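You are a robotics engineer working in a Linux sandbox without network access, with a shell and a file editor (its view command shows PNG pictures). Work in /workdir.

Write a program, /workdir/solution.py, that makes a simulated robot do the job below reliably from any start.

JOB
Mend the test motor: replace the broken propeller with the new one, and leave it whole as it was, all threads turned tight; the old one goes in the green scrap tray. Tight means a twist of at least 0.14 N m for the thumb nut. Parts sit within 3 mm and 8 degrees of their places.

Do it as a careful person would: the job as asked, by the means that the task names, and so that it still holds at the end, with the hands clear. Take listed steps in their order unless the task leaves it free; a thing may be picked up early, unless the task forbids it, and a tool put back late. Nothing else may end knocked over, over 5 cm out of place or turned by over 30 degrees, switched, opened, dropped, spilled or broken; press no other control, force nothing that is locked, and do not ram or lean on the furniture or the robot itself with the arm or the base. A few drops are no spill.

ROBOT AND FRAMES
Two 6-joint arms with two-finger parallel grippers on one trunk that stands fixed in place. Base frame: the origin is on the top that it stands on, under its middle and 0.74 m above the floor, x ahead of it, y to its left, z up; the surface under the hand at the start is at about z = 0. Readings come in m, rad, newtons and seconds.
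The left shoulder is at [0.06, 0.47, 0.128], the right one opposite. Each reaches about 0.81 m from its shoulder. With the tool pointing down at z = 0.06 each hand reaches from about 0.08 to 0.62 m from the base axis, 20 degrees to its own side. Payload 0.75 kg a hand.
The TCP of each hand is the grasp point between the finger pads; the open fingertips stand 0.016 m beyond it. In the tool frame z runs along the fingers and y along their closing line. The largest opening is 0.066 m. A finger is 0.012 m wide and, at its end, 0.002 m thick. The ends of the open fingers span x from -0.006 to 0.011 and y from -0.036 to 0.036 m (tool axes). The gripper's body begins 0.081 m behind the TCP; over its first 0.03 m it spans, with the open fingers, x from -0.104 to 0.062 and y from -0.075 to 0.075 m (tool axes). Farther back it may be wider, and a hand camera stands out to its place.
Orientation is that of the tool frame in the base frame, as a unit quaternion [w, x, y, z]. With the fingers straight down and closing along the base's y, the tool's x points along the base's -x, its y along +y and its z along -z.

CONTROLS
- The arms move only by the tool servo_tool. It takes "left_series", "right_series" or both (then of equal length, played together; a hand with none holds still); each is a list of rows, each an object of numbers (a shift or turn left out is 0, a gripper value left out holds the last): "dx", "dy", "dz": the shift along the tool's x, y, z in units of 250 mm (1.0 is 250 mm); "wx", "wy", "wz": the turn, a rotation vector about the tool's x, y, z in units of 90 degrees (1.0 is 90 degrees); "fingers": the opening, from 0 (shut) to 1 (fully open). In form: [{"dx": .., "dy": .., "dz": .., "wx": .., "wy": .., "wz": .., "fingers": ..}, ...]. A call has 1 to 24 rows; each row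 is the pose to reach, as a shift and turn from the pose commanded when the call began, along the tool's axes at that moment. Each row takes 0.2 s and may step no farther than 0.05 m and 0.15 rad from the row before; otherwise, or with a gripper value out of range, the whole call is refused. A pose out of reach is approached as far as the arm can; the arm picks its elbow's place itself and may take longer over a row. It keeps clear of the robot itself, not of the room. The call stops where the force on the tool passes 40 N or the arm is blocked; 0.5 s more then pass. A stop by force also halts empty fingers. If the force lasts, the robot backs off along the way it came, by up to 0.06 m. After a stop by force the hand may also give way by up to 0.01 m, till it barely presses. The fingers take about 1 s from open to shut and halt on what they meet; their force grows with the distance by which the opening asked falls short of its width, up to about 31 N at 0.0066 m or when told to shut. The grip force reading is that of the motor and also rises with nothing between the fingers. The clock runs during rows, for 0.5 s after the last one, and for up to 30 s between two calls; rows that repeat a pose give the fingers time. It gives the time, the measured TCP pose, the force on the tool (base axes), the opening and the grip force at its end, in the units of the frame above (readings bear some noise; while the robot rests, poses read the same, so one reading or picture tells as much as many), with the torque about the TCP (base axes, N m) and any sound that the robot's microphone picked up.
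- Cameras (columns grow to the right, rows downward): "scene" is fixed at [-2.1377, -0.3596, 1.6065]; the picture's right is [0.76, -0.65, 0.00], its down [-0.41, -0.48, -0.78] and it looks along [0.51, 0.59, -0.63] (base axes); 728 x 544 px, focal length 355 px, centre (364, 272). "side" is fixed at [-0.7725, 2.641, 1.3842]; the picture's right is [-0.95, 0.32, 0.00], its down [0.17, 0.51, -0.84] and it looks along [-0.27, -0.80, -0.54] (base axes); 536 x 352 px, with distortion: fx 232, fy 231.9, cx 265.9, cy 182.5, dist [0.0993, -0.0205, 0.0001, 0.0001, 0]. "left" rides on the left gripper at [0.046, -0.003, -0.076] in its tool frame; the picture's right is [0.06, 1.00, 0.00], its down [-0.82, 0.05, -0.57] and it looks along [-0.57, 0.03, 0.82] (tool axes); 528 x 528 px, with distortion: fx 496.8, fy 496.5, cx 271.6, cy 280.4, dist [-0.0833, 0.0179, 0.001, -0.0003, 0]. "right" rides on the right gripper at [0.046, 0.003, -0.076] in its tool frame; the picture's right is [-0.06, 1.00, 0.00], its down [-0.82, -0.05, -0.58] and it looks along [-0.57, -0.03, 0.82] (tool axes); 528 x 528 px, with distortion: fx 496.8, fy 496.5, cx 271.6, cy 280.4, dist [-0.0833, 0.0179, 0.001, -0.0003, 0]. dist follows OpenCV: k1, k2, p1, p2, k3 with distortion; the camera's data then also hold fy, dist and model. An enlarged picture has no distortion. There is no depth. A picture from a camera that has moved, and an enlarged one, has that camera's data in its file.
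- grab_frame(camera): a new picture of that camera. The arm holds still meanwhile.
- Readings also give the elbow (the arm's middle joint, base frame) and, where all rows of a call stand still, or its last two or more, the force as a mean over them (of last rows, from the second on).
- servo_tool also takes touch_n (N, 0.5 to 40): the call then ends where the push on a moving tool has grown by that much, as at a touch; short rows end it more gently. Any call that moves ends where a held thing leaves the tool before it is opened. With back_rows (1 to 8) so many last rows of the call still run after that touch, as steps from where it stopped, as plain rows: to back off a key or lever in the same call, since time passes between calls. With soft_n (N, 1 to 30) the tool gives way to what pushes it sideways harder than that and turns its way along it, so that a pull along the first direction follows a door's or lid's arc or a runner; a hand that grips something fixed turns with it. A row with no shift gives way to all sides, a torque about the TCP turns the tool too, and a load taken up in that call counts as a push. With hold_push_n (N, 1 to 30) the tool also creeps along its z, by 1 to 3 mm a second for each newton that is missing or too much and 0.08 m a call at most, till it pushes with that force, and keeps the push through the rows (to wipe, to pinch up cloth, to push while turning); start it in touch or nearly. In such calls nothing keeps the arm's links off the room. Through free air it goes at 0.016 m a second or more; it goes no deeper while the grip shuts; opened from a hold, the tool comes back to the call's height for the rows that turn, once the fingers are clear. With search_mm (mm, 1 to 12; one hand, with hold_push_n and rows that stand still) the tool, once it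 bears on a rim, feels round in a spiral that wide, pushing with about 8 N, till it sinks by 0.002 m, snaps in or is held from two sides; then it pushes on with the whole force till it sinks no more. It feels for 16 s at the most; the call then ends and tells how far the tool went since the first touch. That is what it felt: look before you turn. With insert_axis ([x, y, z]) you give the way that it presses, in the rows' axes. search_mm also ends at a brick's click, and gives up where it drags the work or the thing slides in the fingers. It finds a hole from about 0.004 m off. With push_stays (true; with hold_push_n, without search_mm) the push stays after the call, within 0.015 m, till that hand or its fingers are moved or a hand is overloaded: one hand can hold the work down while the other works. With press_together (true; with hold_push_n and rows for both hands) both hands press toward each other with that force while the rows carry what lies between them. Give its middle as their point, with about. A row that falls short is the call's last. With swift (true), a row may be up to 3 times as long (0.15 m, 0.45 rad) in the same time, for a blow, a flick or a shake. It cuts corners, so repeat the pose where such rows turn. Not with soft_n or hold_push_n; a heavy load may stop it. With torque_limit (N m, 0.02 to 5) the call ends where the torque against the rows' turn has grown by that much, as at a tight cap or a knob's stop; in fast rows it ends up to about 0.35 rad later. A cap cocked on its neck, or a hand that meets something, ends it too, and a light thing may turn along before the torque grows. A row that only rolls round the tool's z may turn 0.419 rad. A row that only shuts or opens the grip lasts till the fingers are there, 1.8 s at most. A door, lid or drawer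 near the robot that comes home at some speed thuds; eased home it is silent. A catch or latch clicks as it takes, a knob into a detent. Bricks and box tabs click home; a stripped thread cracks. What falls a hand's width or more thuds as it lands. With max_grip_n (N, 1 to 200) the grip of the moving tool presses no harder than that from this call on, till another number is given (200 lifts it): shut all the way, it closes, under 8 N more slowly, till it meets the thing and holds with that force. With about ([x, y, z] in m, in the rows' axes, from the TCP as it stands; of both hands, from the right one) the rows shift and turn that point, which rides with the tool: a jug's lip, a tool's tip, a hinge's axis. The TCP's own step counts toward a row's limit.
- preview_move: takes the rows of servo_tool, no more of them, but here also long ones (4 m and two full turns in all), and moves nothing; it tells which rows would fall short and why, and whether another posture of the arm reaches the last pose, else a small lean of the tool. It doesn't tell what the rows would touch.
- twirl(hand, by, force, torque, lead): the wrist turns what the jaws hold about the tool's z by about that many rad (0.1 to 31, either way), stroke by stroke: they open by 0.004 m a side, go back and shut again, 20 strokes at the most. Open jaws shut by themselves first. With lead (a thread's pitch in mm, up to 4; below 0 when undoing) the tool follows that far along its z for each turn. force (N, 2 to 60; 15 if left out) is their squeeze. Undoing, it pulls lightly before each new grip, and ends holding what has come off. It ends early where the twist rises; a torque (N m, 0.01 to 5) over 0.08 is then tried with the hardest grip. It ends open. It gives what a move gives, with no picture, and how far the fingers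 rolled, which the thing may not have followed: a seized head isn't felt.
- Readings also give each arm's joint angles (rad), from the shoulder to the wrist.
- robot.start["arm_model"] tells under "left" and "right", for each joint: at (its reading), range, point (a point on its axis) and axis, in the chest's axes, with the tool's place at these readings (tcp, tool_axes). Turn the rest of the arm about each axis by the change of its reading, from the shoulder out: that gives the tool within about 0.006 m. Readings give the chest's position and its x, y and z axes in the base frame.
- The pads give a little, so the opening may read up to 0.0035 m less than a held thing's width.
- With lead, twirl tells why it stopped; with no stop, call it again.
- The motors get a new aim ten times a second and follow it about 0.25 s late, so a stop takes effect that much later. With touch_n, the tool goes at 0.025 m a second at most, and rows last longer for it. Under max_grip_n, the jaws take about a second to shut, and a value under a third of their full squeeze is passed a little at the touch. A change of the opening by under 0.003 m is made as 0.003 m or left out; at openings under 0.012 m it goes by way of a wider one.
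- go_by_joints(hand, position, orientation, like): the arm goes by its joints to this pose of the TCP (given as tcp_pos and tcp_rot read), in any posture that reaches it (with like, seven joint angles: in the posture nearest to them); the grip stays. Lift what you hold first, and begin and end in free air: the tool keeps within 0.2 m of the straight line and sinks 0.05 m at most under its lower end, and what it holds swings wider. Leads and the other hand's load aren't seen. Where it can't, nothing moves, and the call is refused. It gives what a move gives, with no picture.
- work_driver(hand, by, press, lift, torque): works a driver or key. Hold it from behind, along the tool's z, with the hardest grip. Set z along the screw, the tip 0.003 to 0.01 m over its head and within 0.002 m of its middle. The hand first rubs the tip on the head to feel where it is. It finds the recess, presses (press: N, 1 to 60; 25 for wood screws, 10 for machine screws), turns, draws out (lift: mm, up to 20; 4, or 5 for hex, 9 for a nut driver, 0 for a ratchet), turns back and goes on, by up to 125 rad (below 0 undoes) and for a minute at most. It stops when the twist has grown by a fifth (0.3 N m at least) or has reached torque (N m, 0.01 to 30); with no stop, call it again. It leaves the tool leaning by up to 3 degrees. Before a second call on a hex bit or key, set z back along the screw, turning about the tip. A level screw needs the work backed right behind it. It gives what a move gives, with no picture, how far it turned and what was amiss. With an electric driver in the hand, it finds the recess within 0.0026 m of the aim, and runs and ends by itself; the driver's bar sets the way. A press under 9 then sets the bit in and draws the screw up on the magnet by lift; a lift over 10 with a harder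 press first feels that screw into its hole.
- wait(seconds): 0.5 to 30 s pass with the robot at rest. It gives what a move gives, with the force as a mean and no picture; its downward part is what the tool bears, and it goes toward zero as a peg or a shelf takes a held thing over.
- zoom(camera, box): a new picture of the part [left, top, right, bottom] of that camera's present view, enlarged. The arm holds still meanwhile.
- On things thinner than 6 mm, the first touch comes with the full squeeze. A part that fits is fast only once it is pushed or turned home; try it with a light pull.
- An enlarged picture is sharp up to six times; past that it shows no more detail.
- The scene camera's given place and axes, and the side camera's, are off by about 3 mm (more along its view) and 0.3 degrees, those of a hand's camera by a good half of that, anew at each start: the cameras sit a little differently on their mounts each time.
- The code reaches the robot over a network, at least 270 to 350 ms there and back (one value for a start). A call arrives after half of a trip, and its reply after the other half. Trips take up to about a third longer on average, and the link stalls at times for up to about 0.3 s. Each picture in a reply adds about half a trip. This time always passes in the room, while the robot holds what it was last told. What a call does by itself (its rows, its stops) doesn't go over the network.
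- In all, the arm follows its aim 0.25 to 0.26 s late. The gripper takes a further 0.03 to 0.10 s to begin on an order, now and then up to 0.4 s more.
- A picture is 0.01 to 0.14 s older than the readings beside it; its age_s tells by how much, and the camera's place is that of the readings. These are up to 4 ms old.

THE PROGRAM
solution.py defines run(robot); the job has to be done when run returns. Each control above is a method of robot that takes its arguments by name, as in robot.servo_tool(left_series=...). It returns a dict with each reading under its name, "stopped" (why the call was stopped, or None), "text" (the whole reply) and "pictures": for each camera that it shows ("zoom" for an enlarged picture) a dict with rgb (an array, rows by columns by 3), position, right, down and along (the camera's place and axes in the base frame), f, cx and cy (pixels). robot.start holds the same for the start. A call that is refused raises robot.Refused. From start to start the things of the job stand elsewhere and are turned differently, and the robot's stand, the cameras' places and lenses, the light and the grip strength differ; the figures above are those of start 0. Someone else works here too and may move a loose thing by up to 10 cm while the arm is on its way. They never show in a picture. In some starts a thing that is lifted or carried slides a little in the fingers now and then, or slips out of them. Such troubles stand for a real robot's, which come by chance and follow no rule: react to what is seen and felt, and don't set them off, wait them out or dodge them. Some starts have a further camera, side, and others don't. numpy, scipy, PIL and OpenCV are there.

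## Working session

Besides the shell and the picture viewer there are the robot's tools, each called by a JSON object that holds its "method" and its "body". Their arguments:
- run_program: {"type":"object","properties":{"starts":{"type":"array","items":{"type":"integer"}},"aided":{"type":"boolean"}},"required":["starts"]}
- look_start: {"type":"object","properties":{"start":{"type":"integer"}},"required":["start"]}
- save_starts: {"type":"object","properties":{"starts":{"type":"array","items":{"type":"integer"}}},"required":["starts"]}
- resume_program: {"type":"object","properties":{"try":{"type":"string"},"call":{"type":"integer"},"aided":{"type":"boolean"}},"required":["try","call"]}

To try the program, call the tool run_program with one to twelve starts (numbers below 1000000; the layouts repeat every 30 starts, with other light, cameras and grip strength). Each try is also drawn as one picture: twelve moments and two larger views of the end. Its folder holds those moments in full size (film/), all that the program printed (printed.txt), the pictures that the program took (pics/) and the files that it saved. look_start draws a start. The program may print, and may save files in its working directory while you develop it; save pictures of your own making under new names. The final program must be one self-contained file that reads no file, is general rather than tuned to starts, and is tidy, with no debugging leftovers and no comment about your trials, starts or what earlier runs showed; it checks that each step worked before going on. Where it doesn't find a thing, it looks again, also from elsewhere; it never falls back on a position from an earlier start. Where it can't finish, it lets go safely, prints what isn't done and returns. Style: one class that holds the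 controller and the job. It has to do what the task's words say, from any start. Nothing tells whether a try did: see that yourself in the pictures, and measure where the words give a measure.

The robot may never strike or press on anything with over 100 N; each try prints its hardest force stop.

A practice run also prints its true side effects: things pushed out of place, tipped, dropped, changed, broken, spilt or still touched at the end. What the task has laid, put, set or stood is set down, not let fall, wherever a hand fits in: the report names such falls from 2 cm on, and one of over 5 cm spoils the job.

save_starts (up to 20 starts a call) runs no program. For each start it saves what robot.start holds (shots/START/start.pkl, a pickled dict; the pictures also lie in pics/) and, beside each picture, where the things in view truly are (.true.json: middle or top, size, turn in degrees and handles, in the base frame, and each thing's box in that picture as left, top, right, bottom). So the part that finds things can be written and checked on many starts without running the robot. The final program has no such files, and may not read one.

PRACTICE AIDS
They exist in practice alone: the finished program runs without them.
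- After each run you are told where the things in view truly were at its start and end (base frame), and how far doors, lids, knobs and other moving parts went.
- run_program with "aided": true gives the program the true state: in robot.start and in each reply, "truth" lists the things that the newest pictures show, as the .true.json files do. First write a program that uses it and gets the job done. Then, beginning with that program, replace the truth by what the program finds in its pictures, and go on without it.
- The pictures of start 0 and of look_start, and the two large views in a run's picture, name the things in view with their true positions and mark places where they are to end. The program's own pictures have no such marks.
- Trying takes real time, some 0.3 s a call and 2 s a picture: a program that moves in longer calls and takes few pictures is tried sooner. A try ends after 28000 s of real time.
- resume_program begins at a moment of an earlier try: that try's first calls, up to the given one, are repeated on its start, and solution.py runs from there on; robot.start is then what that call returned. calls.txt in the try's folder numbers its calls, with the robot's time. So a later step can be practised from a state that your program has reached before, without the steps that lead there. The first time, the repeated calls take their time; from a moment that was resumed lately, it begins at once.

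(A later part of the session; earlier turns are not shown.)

View /workdir/v/a.png

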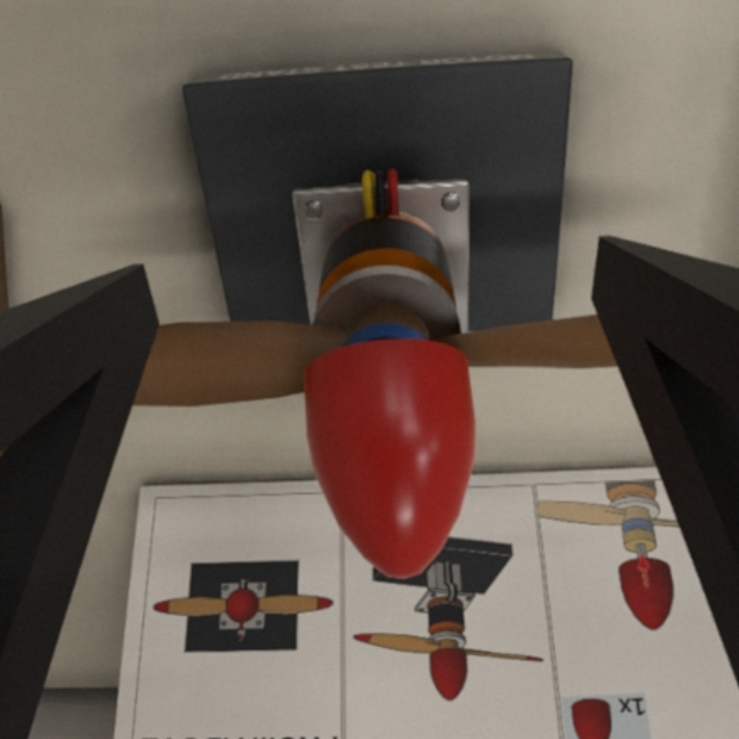

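```bash
cd /workdir; ls; wc -l src/*; cat src/00_head.py src/10_arm.py
```

```text
an1.py
an2.py
an3.py
an4.py
ba0.py
ba1.py
ba2.py
ba3.py
circ.py
col.py
crop.py
drop.py
e1.py
e2.py
e3.py
full.py
kin.py
lay.py
lib0.py
mk.sh
mont.py
mv.py
off.py
pics
plot.py
rows.py
runs
sh.sh
shots
showlog.py
solution.py
src
src_bak1
src_bak2
src_bak3
st.py
start0
sub.py
t1.py
t2.py
t3.py
t4.py
t5.py
t6.py
tab.py
tmp_a.py
tr.py
v
vis.py
x1.py
x10.py
x11.py
x12.py
x13.py
x14.py
x15.py
x16.py
x17.py
x18.py
x19.py
x2.py
x20.py
x3.py
x4.py
x5.py
x6.py
x7.py
x8.py
x9.py
  152 src/00_head.py
  244 src/10_arm.py
  279 src/20_see.py
  215 src/30_parts.py
  281 src/40_bench.py
  204 src/50_shaft.py
  120 src/60_job.py
   80 src/90_dev.py
 1575 total
"""Replace the broken propeller of the test motor.

The stack on the shaft is, from below: drive plate, propeller, washer, thumb
nut, spinner cone. The right hand takes it apart and builds it up again; the
left hand carries the old propeller to the scrap tray.

The arms' readings are off by millimetres and degrees, so every fine step is
guided by the hand's camera: an edge model of the test stand gives the hand's
true pose, and edge models of the parts give their places on the bench and in
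the fingers. A pose is a pair (position, rotation matrix). Positions are in the
base frame, anchored at the stand.
"""
import cv2
import numpy as np
from scipy.spatial.transform import Rotation

UP = np.array([0.0, 0.0, 1.0])
DOWN = np.diag([-1.0, 1.0, -1.0])           # fingers down, closing along y
OTHER = {"right": "left", "left": "right"}
HOME = {"right": np.array([0.22, -0.3, 0.25]), "left": np.array([0.22, 0.32, 0.27])}
MEET = np.array([0.28, 0, 0.31])            # where one hand passes a part to the other
JOINTS = [0, 1, 3, 4, 5, 6]                 # the six live joints of the readings
PLAY = np.array([4.5, 9, 7, 1.5, 2, 5]) * 1e-3   # rad by which friction makes a joint trail
UPPER_ARM, WALL = 0.3, 0.55                 # a wall runs this far to the right of the test stand
SWING = 1.31                                # a shoulder turned farther inward brings the arm to the mast
ELBOW = 0.33                                # a straighter elbow makes the hand's height unsteady
WRIST = 0.2                                 # from the wrist to the TCP
AHEAD = np.array([0.39, -0.04, 0])          # where the search for the test stand begins
FULL_GAP = 0.066
TIP = 0.016                                 # fingertips beyond the TCP

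# The camera on the right hand (the left one is its mirror image) and the
# outline of the open fingers, in the tool frame.
CAMERA_AT = np.array([0.0464, 0.0028, -0.0755])
CAMERA_AXES = np.array([[-0.0598, 0.9982, 0.0], [-0.8167, -0.0489, -0.575], [-0.5739, -0.0344, 0.8182]])
FINGER_LINES = np.array([
    [8.5, -32.8, 16, -2.0, -32.8, 16], [-1.4, -33, 16, -7.7, -33, -20], [8.65, -35, 16, 11.1, -50, -4],
    [8.5, 32.5, 16, -2.0, 32.5, 16], [-2.1, 33, 16, -7.8, 33, -20], [8.65, 35, 16, 10.95, 50, -4],
]).reshape(6, 2, 3) * 1e-3

# The stand, about the foot of its shaft: (half x, half y, bottom, top, bevel).
BASE = (0.0552, 0.0703, 0.0017, 0.018, 0.0025)
FLANGE = (0.028, 0.028, 0.0603, 0.0639, 0.0008)
BELL_R, BELL_LOW, BELL_HIGH = 0.021, 0.0722, 0.096
PLATE_R, PLATE_LOW, PLATE_HIGH = 0.0211, 0.108, 0.113
SHAFT_R, SHAFT_TOP = 0.004, 0.157
CONE_SEAT, CONE_BORE = 0.129, 0.0195        # the cone's bore begins this far above its foot
CONE_MOUTH, CONE_SLANT = 0.0175, np.radians(118)    # the radius of its hollow; its tilt when it lies on its side
CONE_Z = np.array([0, 6, 11, 17, 23, 29, 35, 40, 45, 48, 51]) * 1e-3
CONE_R = np.array([21, 21.05, 21, 20.7, 19.9, 18.2, 15.8, 13.3, 10, 7.3, 3.8]) * 1e-3

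GREY, PLAIN, ORANGE, RED, BLUE, YELLOW = range(6)   # channels for edges; PLAIN is grey without light lettering
DISC = cv2.getStructuringElement(cv2.MORPH_ELLIPSE, (11, 11))

# The parts. A part's frame stands in the middle of its foot; a propeller's blades lie along its x.
RADIUS = {"cone": 0.021, "nut": 0.0132, "washer": 0.0129, "old": 0.0119, "new": 0.0119}
HEIGHT = {"cone": 0.052, "nut": 0.012, "washer": 0.007, "old": 0.012, "new": 0.012}
SEAT = {"cone": CONE_SEAT, "nut": 0.132, "washer": 0.125, "old": PLATE_HIGH, "new": PLATE_HIGH}
CHANNEL = {"cone": RED, "nut": YELLOW, "washer": BLUE, "old": ORANGE, "new": ORANGE}
TITLE = {"cone": "spinner cone", "nut": "thumb nut", "washer": "washer",
         "old": "broken propeller", "new": "new propeller"}
PROPELLERS = ("old", "new")
BORE_R, BLADE, NECK = 0.0044, 0.115, 0.003
BLADE_ROOT = np.array([                     # along a blade: radius, half width, height of the upper edge
    [16, 23, 30, 37, 44, 51, 58, 65], [7, 8.2, 9.3, 10, 10.5, 11, 11.3, 11.1], [10.3, 10.4, 10.4, 9.8, 9.1, 8.3, 7.9, 7.7],
]) * 1e-3
PEG_LEVEL = 0.024                           # the new propeller's foot on its block
UNKNOWN = 0.036                             # the height that is assumed for things on the bench
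LEAFLET = np.array([[0.12 + 0.7 * z, y, z] for y in np.arange(-0.3, 0.33, 0.02) for z in np.arange(0, 0.27, 0.02)])
TRAY = np.array([0.28, 0.11, 0.035])

GRIP = (np.array([0.0025, 0, 0.0182]), DOWN)    # a part in the fingers: the tips end just above its foot
NUT_GRIP = (np.array([0, 0, 0.0195]), DOWN)     # the nut on the axis that the wrist rolls about
BLADE_GRIP = (GRIP[0] - [0.055, 0, 0], DOWN)    # a propeller by its blade, where the other hand has the hub
LYING_GRIP = 0.018                          # so much higher the fingers take a cone that lies on its side
CARRY, CLEAR = 0.22, 0.184                  # TCP heights for carrying: as wished, and the least over the shaft
PITCH, THREAD = 0.00125, 0.008              # of the nut: its lead, and its way from loose to home
TWIST = 0.2                                 # N m with which the nut is tightened
SWEEP = 2.8                                 # the wrist rolls this far to either side

# The map of the bench: the x and y of its cells.
CELL = 0.0015
BENCH = np.stack(np.meshgrid(np.arange(-0.02, 0.62, CELL), np.arange(-0.62, 0.5, CELL), indexing="ij"), -1)


def turn(vector):
    return Rotation.from_rotvec(vector).as_matrix()


def turn_of(matrix):
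    return Rotation.from_matrix(matrix).as_rotvec()


def unit(v):
    return v / (np.linalg.norm(v, axis=-1, keepdims=True) + 1e-12)


def square_up(matrix):
    u, _, vt = np.linalg.svd(np.asarray(matrix, float))
    return u @ vt


def upright(yaw):
    """Fingers straight down, turned by yaw about the vertical."""
    return turn(UP * yaw) @ DOWN


def yaw_of(axes):
    """The hand's turn about the vertical, in the range through which its wrist rolls."""
    return (np.arctan2(-axes[0, 1], axes[1, 1]) + 2.3) % (2 * np.pi) - 2.3


def raised(pose, by):
    return pose[0] + UP * by, pose[1]


def chain(a, b):
    return a[0] + a[1] @ b[0], a[1] @ b[1]


def invert(a):
    return -a[1].T @ a[0], a[1].T


def turned_over(name, pose):
    return chain(pose, (UP * HEIGHT[name], DOWN))


def drawn_back(pose, by):
    return pose[0] - by * pose[1][:, 2], pose[1]


def nudge(pose, step, pivot):
    """The pose shifted by step[:3] and turned by step[3:] about the pivot."""
    r = turn(step[3:])
    return r @ (pose[0] - pivot) + pivot + step[:3], r @ pose[1]


def gap_between(a, b):
    """The shift and turn that lead from pose a to pose b."""
    return np.r_[b[0] - a[0], turn_of(b[1] @ a[1].T)]


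def ring(radius, z, n=24):
    a = np.arange(n) * 2 * np.pi / n
    return np.c_[radius * np.cos(a), radius * np.sin(a), np.full(n, z)]


def corners(hx, hy, low, high):
    return np.array([[a * hx, b * hy, z] for a in (-1, 1) for b in (-1, 1) for z in (low, high)])


class MotorRepair:
    """The controller of both arms and the job itself."""

    def __init__(self, robot):
        self.robot = robot
        self.now = dict(robot.start)
        self.chest = np.array(self.now["chest position"], float)
        self.model = self.now["arm_model"]
        self.play, self.given_mount, self.mount = {}, {}, {}
        self.error, self.doubt, self.rest = {}, {}, {}
        for hand, side in (("right", 1), ("left", -1)):
            self.play[hand] = np.zeros(6)
            self.given_mount[hand] = chain(invert(self.read_pose(hand)),
                                           self.camera_pose(self.now["pictures"][hand]))
            axes = CAMERA_AXES * np.outer([side, 1, 1], [1, side, 1])
            self.mount[hand] = (CAMERA_AT * [1, side, 1], square_up(axes.T))
            # The error of the readings: six joint offsets and a shift, and what these leave over.
            self.error[hand] = np.zeros(9)
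            self.doubt[hand] = np.diag([0.01, 0.01, 0.012, 0.05, 0.05, 0.05, 0.004, 0.004, 0.004]) ** 2
            self.rest[hand] = np.zeros(6)
        self.stand, self.heading = None, np.eye(3)  # the pose of the test stand
        self.wall = -np.inf
        self.on_shaft = ["old", "washer", "nut", "cone"]
        self.held = {"right": None, "left": None}   # the part in each hand
        self.grip = {}                              # its pose in the tool frame
        self.place = {}                             # where each loose thing was last
        self.taken = np.zeros(BENCH.shape[:2], bool)
        self.calibrated = set()                     # the hands whose camera mount is measured
        self.left_anchored = False                  # whether the left hand has seen the stand
        self.snapped = False                        # whether the cone's catch has been heard

    # ------------------------------------------------------------------ kinematics

    def forward(self, hand, q):
        """The TCP's pose at these joint angles, and its Jacobian."""
        m = self.model[hand]
        rot, shift, axes, points = np.eye(3), self.chest, [], []
        for angle, j in zip(q, JOINTS):
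            axis, point = unit(np.array(m["axis"][j])), np.array(m["point"][j])
            axes.append(rot @ axis)
            points.append(rot @ point + shift)
            step = cv2.Rodrigues(axis * (angle - m["at"][j]))[0]
            shift, rot = shift + rot @ (point - step @ point), rot @ step
        tcp = rot @ m["tcp"] + shift
        jacobian = np.vstack([np.cross(axes, tcp - np.array(points)).T, np.array(axes).T])
        return (tcp, rot @ square_up(np.array(m["tool_axes"]).T)), jacobian

    def inverse(self, hand, pose, q, swing=np.pi / 2, elbow=0.1):
        """The joint angles near q for a pose, and by how much they miss it. Where reach is short, the hand leans."""
        weight = np.array([1, 1, 1, 0.06, 0.06, 0.06])
        low, high = (np.array(self.model[hand]["range"])[JOINTS] + [0.03, -0.03]).T
        high[0], low[2] = swing, elbow
        for _ in range(30):
            reached, jacobian = self.forward(hand, q)
            miss, jacobian = gap_between(reached, pose) * weight, jacobian * weight[:, None]
            step = np.linalg.solve(jacobian.T @ jacobian + 1e-6 * np.eye(6), jacobian.T @ miss)
            jacobian *= ~((q <= low) & (step < 0) | (q >= high) & (step > 0))
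            step = np.linalg.solve(jacobian.T @ jacobian + 1e-6 * np.eye(6), jacobian.T @ miss)
            q, before = np.clip(q + step / max(1, np.abs(step).max() / 0.3), low, high), q
            if np.abs(q - before).max() < 5e-5:
                break
        return q, np.linalg.norm(miss)

    def read_joints(self, hand):
        return np.array(self.now[hand + "_joint angles"], float)[JOINTS]

    def read_pose(self, hand):
        """The pose as read; the joints give its turn more finely than the quaternion does."""
        return np.array(self.now[hand + "_tcp_pos"], float), self.forward(hand, self.read_joints(hand))[0][1]

    def joints(self, hand):
        return self.inverse(hand, self.read_pose(hand), self.read_joints(hand))[0]

    def gap(self, hand):
        return self.now[hand + "_finger_gap"]

    def error_basis(self, hand, q):
        return np.c_[self.forward(hand, q)[1], np.eye(6)[:, :3]]

    def corrected(self, hand, pose, q):
        """Where the hand truly is when it reads this pose."""
        return nudge(pose, self.error_basis(hand, q) @ self.error[hand] + self.rest[hand], pose[0])

    def pose(self, hand):
        return self.corrected(hand, self.read_pose(hand), self.read_joints(hand))

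    def pose_doubt(self, hand):
        """The covariance of the gap between the believed pose and one that is measured."""
        basis = self.error_basis(hand, self.read_joints(hand))
        return basis @ self.doubt[hand] @ basis.T + np.diag([0.0015] * 3 + [0.006] * 3) ** 2

    def learn_error(self, hand, read, true):
        """Take in one measurement of the true pose (a Kalman step)."""
        basis, seen = self.error_basis(hand, self.read_joints(hand)), gap_between(read, true)
        doubt = self.doubt[hand]
        gain = doubt @ basis.T @ np.linalg.inv(self.pose_doubt(hand))
        self.error[hand] = self.error[hand] + gain @ (seen - basis @ self.error[hand])
        self.doubt[hand] = doubt - gain @ basis @ doubt + np.diag([0.001] * 6 + [0.0005] * 3) ** 2
        self.rest[hand] = seen - basis @ self.error[hand]

    def joints_for(self, hand, pose, q):
        """The joint readings at which the hand truly has this pose, and by how much it is out of reach."""
        for _ in range(2):
            error = self.error_basis(hand, q) @ self.error[hand] + self.rest[hand]
            q, miss = self.inverse(hand, nudge(pose, -error, pose[0]), q, SWING, ELBOW)
        elbow = self.model[hand]["point"][1][1] + UPPER_ARM * np.sin(q[0]) * np.sin(q[1])
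        return q, max(miss, self.wall + 0.048 - elbow)

    def reaches(self, hand, pose, slack=1e-4):
        ahead, aside = (pose[0] - WRIST * pose[1][:, 2] - self.model[hand]["point"][0])[:2]
        if np.arctan2(abs(aside), ahead) > SWING + 0.03:
            return False
        q = self.read_joints(hand)
        q[5] += yaw_of(self.pose(hand)[1]) - yaw_of(pose[1])
        return self.joints_for(hand, pose, q)[1] < slack

    # ---------------------------------------------------------------------- motion

    def call(self, name, **arguments):
        reply = getattr(self.robot, name)(**arguments)
        self.now.update(reply)
        self.snapped |= "heard: snap" in reply["text"]
        return reply

    @staticmethod
    def row(pose):
        shift, spin = pose[0] / 0.25, turn_of(pose[1]) / (np.pi / 2)
        return dict(zip(("dx", "dy", "dz", "wx", "wy", "wz"), map(float, np.r_[shift, spin])))

    def follow(self, hand, path, gap=None, **options):
        """Run through joint angles, leading each joint by the play that its friction takes up."""
        q, play = self.joints(hand), self.play[hand]
        begin, rows = invert(self.forward(hand, q + play)[0]), []
        for goal in path:
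            share = np.clip(np.abs(goal - q) / (0.15 * PLAY) - 0.4, 0, 1)
            play, q = play + (np.sign(goal - q) * PLAY - play) * share, goal
            rows.append(self.row(chain(begin, self.forward(hand, q + play)[0])))
        if gap is not None:
            rows = [dict(row, fingers=float(np.clip(gap / FULL_GAP, 0, 1))) for row in rows]
        stopped = self.call("servo_tool", **{hand + "_series": rows}, **options)["stopped"]
        self.play[hand] = np.zeros(6) if stopped else play
        return stopped

    def line(self, hand, poses, speed):
        """Joint angles, one set a row, along straight lines through the true poses."""
        q, here, path = self.joints(hand), self.pose(hand), []
        slack = self.joints_for(hand, here, q)[1] + 0.01
        for there in poses:
            step = gap_between(here, there)
            count = int(max(np.linalg.norm(step[:3]) / (0.2 * speed), np.linalg.norm(step[3:]) / 0.12)) + 1
            for k in range(1, count + 1):
                q, miss = self.joints_for(hand, nudge(here, step * k / count, here[0]), q)
                if miss > (slack if k < count else slack - 0.006):
                    raise RuntimeError(f"the {hand} hand cannot reach {np.round(there[0], 3)}")
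                path.append(q)
            here = there
        return path

    def move(self, hand, *poses, speed=0.14, gap=None):
        """Go through free air."""
        for ways in (poses, poses[-1:]):
            path = self.line(hand, ways, speed)
            for first in range(0, len(path), 24):
                stopped = self.follow(hand, path[first:first + 24], gap)
                if stopped:
                    raise RuntimeError(f"the {hand} hand was stopped on its way ({stopped})")
            if np.linalg.norm(self.pose(hand)[0] - poses[-1][0]) < 0.013:
                return
        raise RuntimeError(f"the {hand} hand fell short of {np.round(poses[-1][0], 3)}")

    def highest(self, hand, place, axes):
        """The pose at this place, or as little below it as is within reach and clear of the stand; else None."""
        near = self.stand is None or np.hypot(*(place - self.stand)[:2]) < 0.145
        for z in np.arange(place[2], CLEAR if near else 0.1, -0.005):
            if self.reaches(hand, (np.r_[place[:2], z], axes), 0.0015):
                return np.r_[place[:2], z], axes
        return None

    def rise(self, hand):
        """Go straight up, to the carrying height or as near to it as the arm reaches."""
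        place, axes = self.pose(hand)
        pose = self.highest(hand, np.r_[place[:2], CARRY], upright(yaw_of(axes)))
        if pose and pose[0][2] > place[2] + 0.01:
            self.move(hand, pose, speed=0.06)

    def retire(self, hand):
        if np.hypot(*(self.pose(hand)[0] - HOME[hand])[:2]) > 0.05:
            self.fly(hand, (HOME[hand], DOWN))

    def travel(self, hand, goal, gap=None):
        """Take the other hand out of the way and go to a pose."""
        self.retire(OTHER[hand])
        self.fly(hand, goal, gap)

    def fly(self, hand, goal, gap=None):
        """Go to a pose by way of the carrying height, swerving outward where the shoulder is too near."""
        here, ways = self.pose(hand), []
        yaw, swing = yaw_of(here[1]), yaw_of(goal[1]) - yaw_of(here[1])
        for share in np.linspace(0, 1, int(np.hypot(*(goal[0] - here[0])[:2]) / 0.06) + 3):
            x, y, z = here[0] + (goal[0] - here[0]) * share
            poses = (self.highest(hand, np.array([x + out, y, max(z, CARRY)]), upright(yaw + swing * share))
                     for out in (0, 0.03, 0.06, 0.1))
            way = next(filter(None, poses), None)
            if way and (share > 0 or way[0][2] > here[0][2] + 0.004):
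                ways.append(way)
        self.move(hand, *ways, goal, gap=gap)

    def settle(self, hand, pose, sideways=0.001, upward=0.0015, lean=0.035, tries=8):
        """Work the hand up to a pose close by. Elbow and wrist do the fine part: they have little friction."""
        for attempt in range(tries + 1):
            if self.now[hand + "_contact_force"][2] > 8:    # the fingertips bear on something
                pose = raised(pose, max(self.pose(hand)[0][2] + 0.002 - pose[0][2], 0))
            miss = gap_between(self.pose(hand), pose)
            tilted = np.hypot(*miss[3:5]) > lean
            if np.hypot(*miss[:2]) < sideways and abs(miss[2]) < upward and abs(miss[5]) < 0.02 and not tilted:
                return True
            if attempt == tries:
                return False
            miss[2] *= abs(miss[2]) > upward
            if tilted or np.hypot(*miss[:2]) > 0.004 or abs(miss[2]) > 0.008:
                path = self.line(hand, [(self.pose(hand)[0] + miss[:3], pose[1])], 0.05)
            else:
                q = self.joints(hand)
                q[2:] += 0.7 * np.linalg.solve(self.forward(hand, q)[1][[0, 1, 2, 5], 2:], miss[[0, 1, 2, 5]])
                path = [q]
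            self.follow(hand, path + path[-1:])

    def shift(self, hand, steps, **options):
        """Rows along the base's axes from the pose commanded last, for moves in touch."""
        axes = self.read_pose(hand)[1]
        rows = [self.row((axes.T @ step, np.eye(3))) for step in steps]
        before = self.joints(hand)
        reply = self.call("servo_tool", **{hand + "_series": rows}, **options)
        moved = self.joints(hand) - before
        self.play[hand] = np.where(np.abs(moved) > 0.004, np.sign(moved) * PLAY, self.play[hand])
        if reply["stopped"]:
            self.play[hand] = np.zeros(6)
        return reply["stopped"]

    def set_gap(self, hand, gap, **options):
        row = {"fingers": float(np.clip(gap / FULL_GAP, 0, 1))}
        self.call("servo_tool", **{hand + "_series": [row, row]}, **options)
        return self.gap(hand)
```

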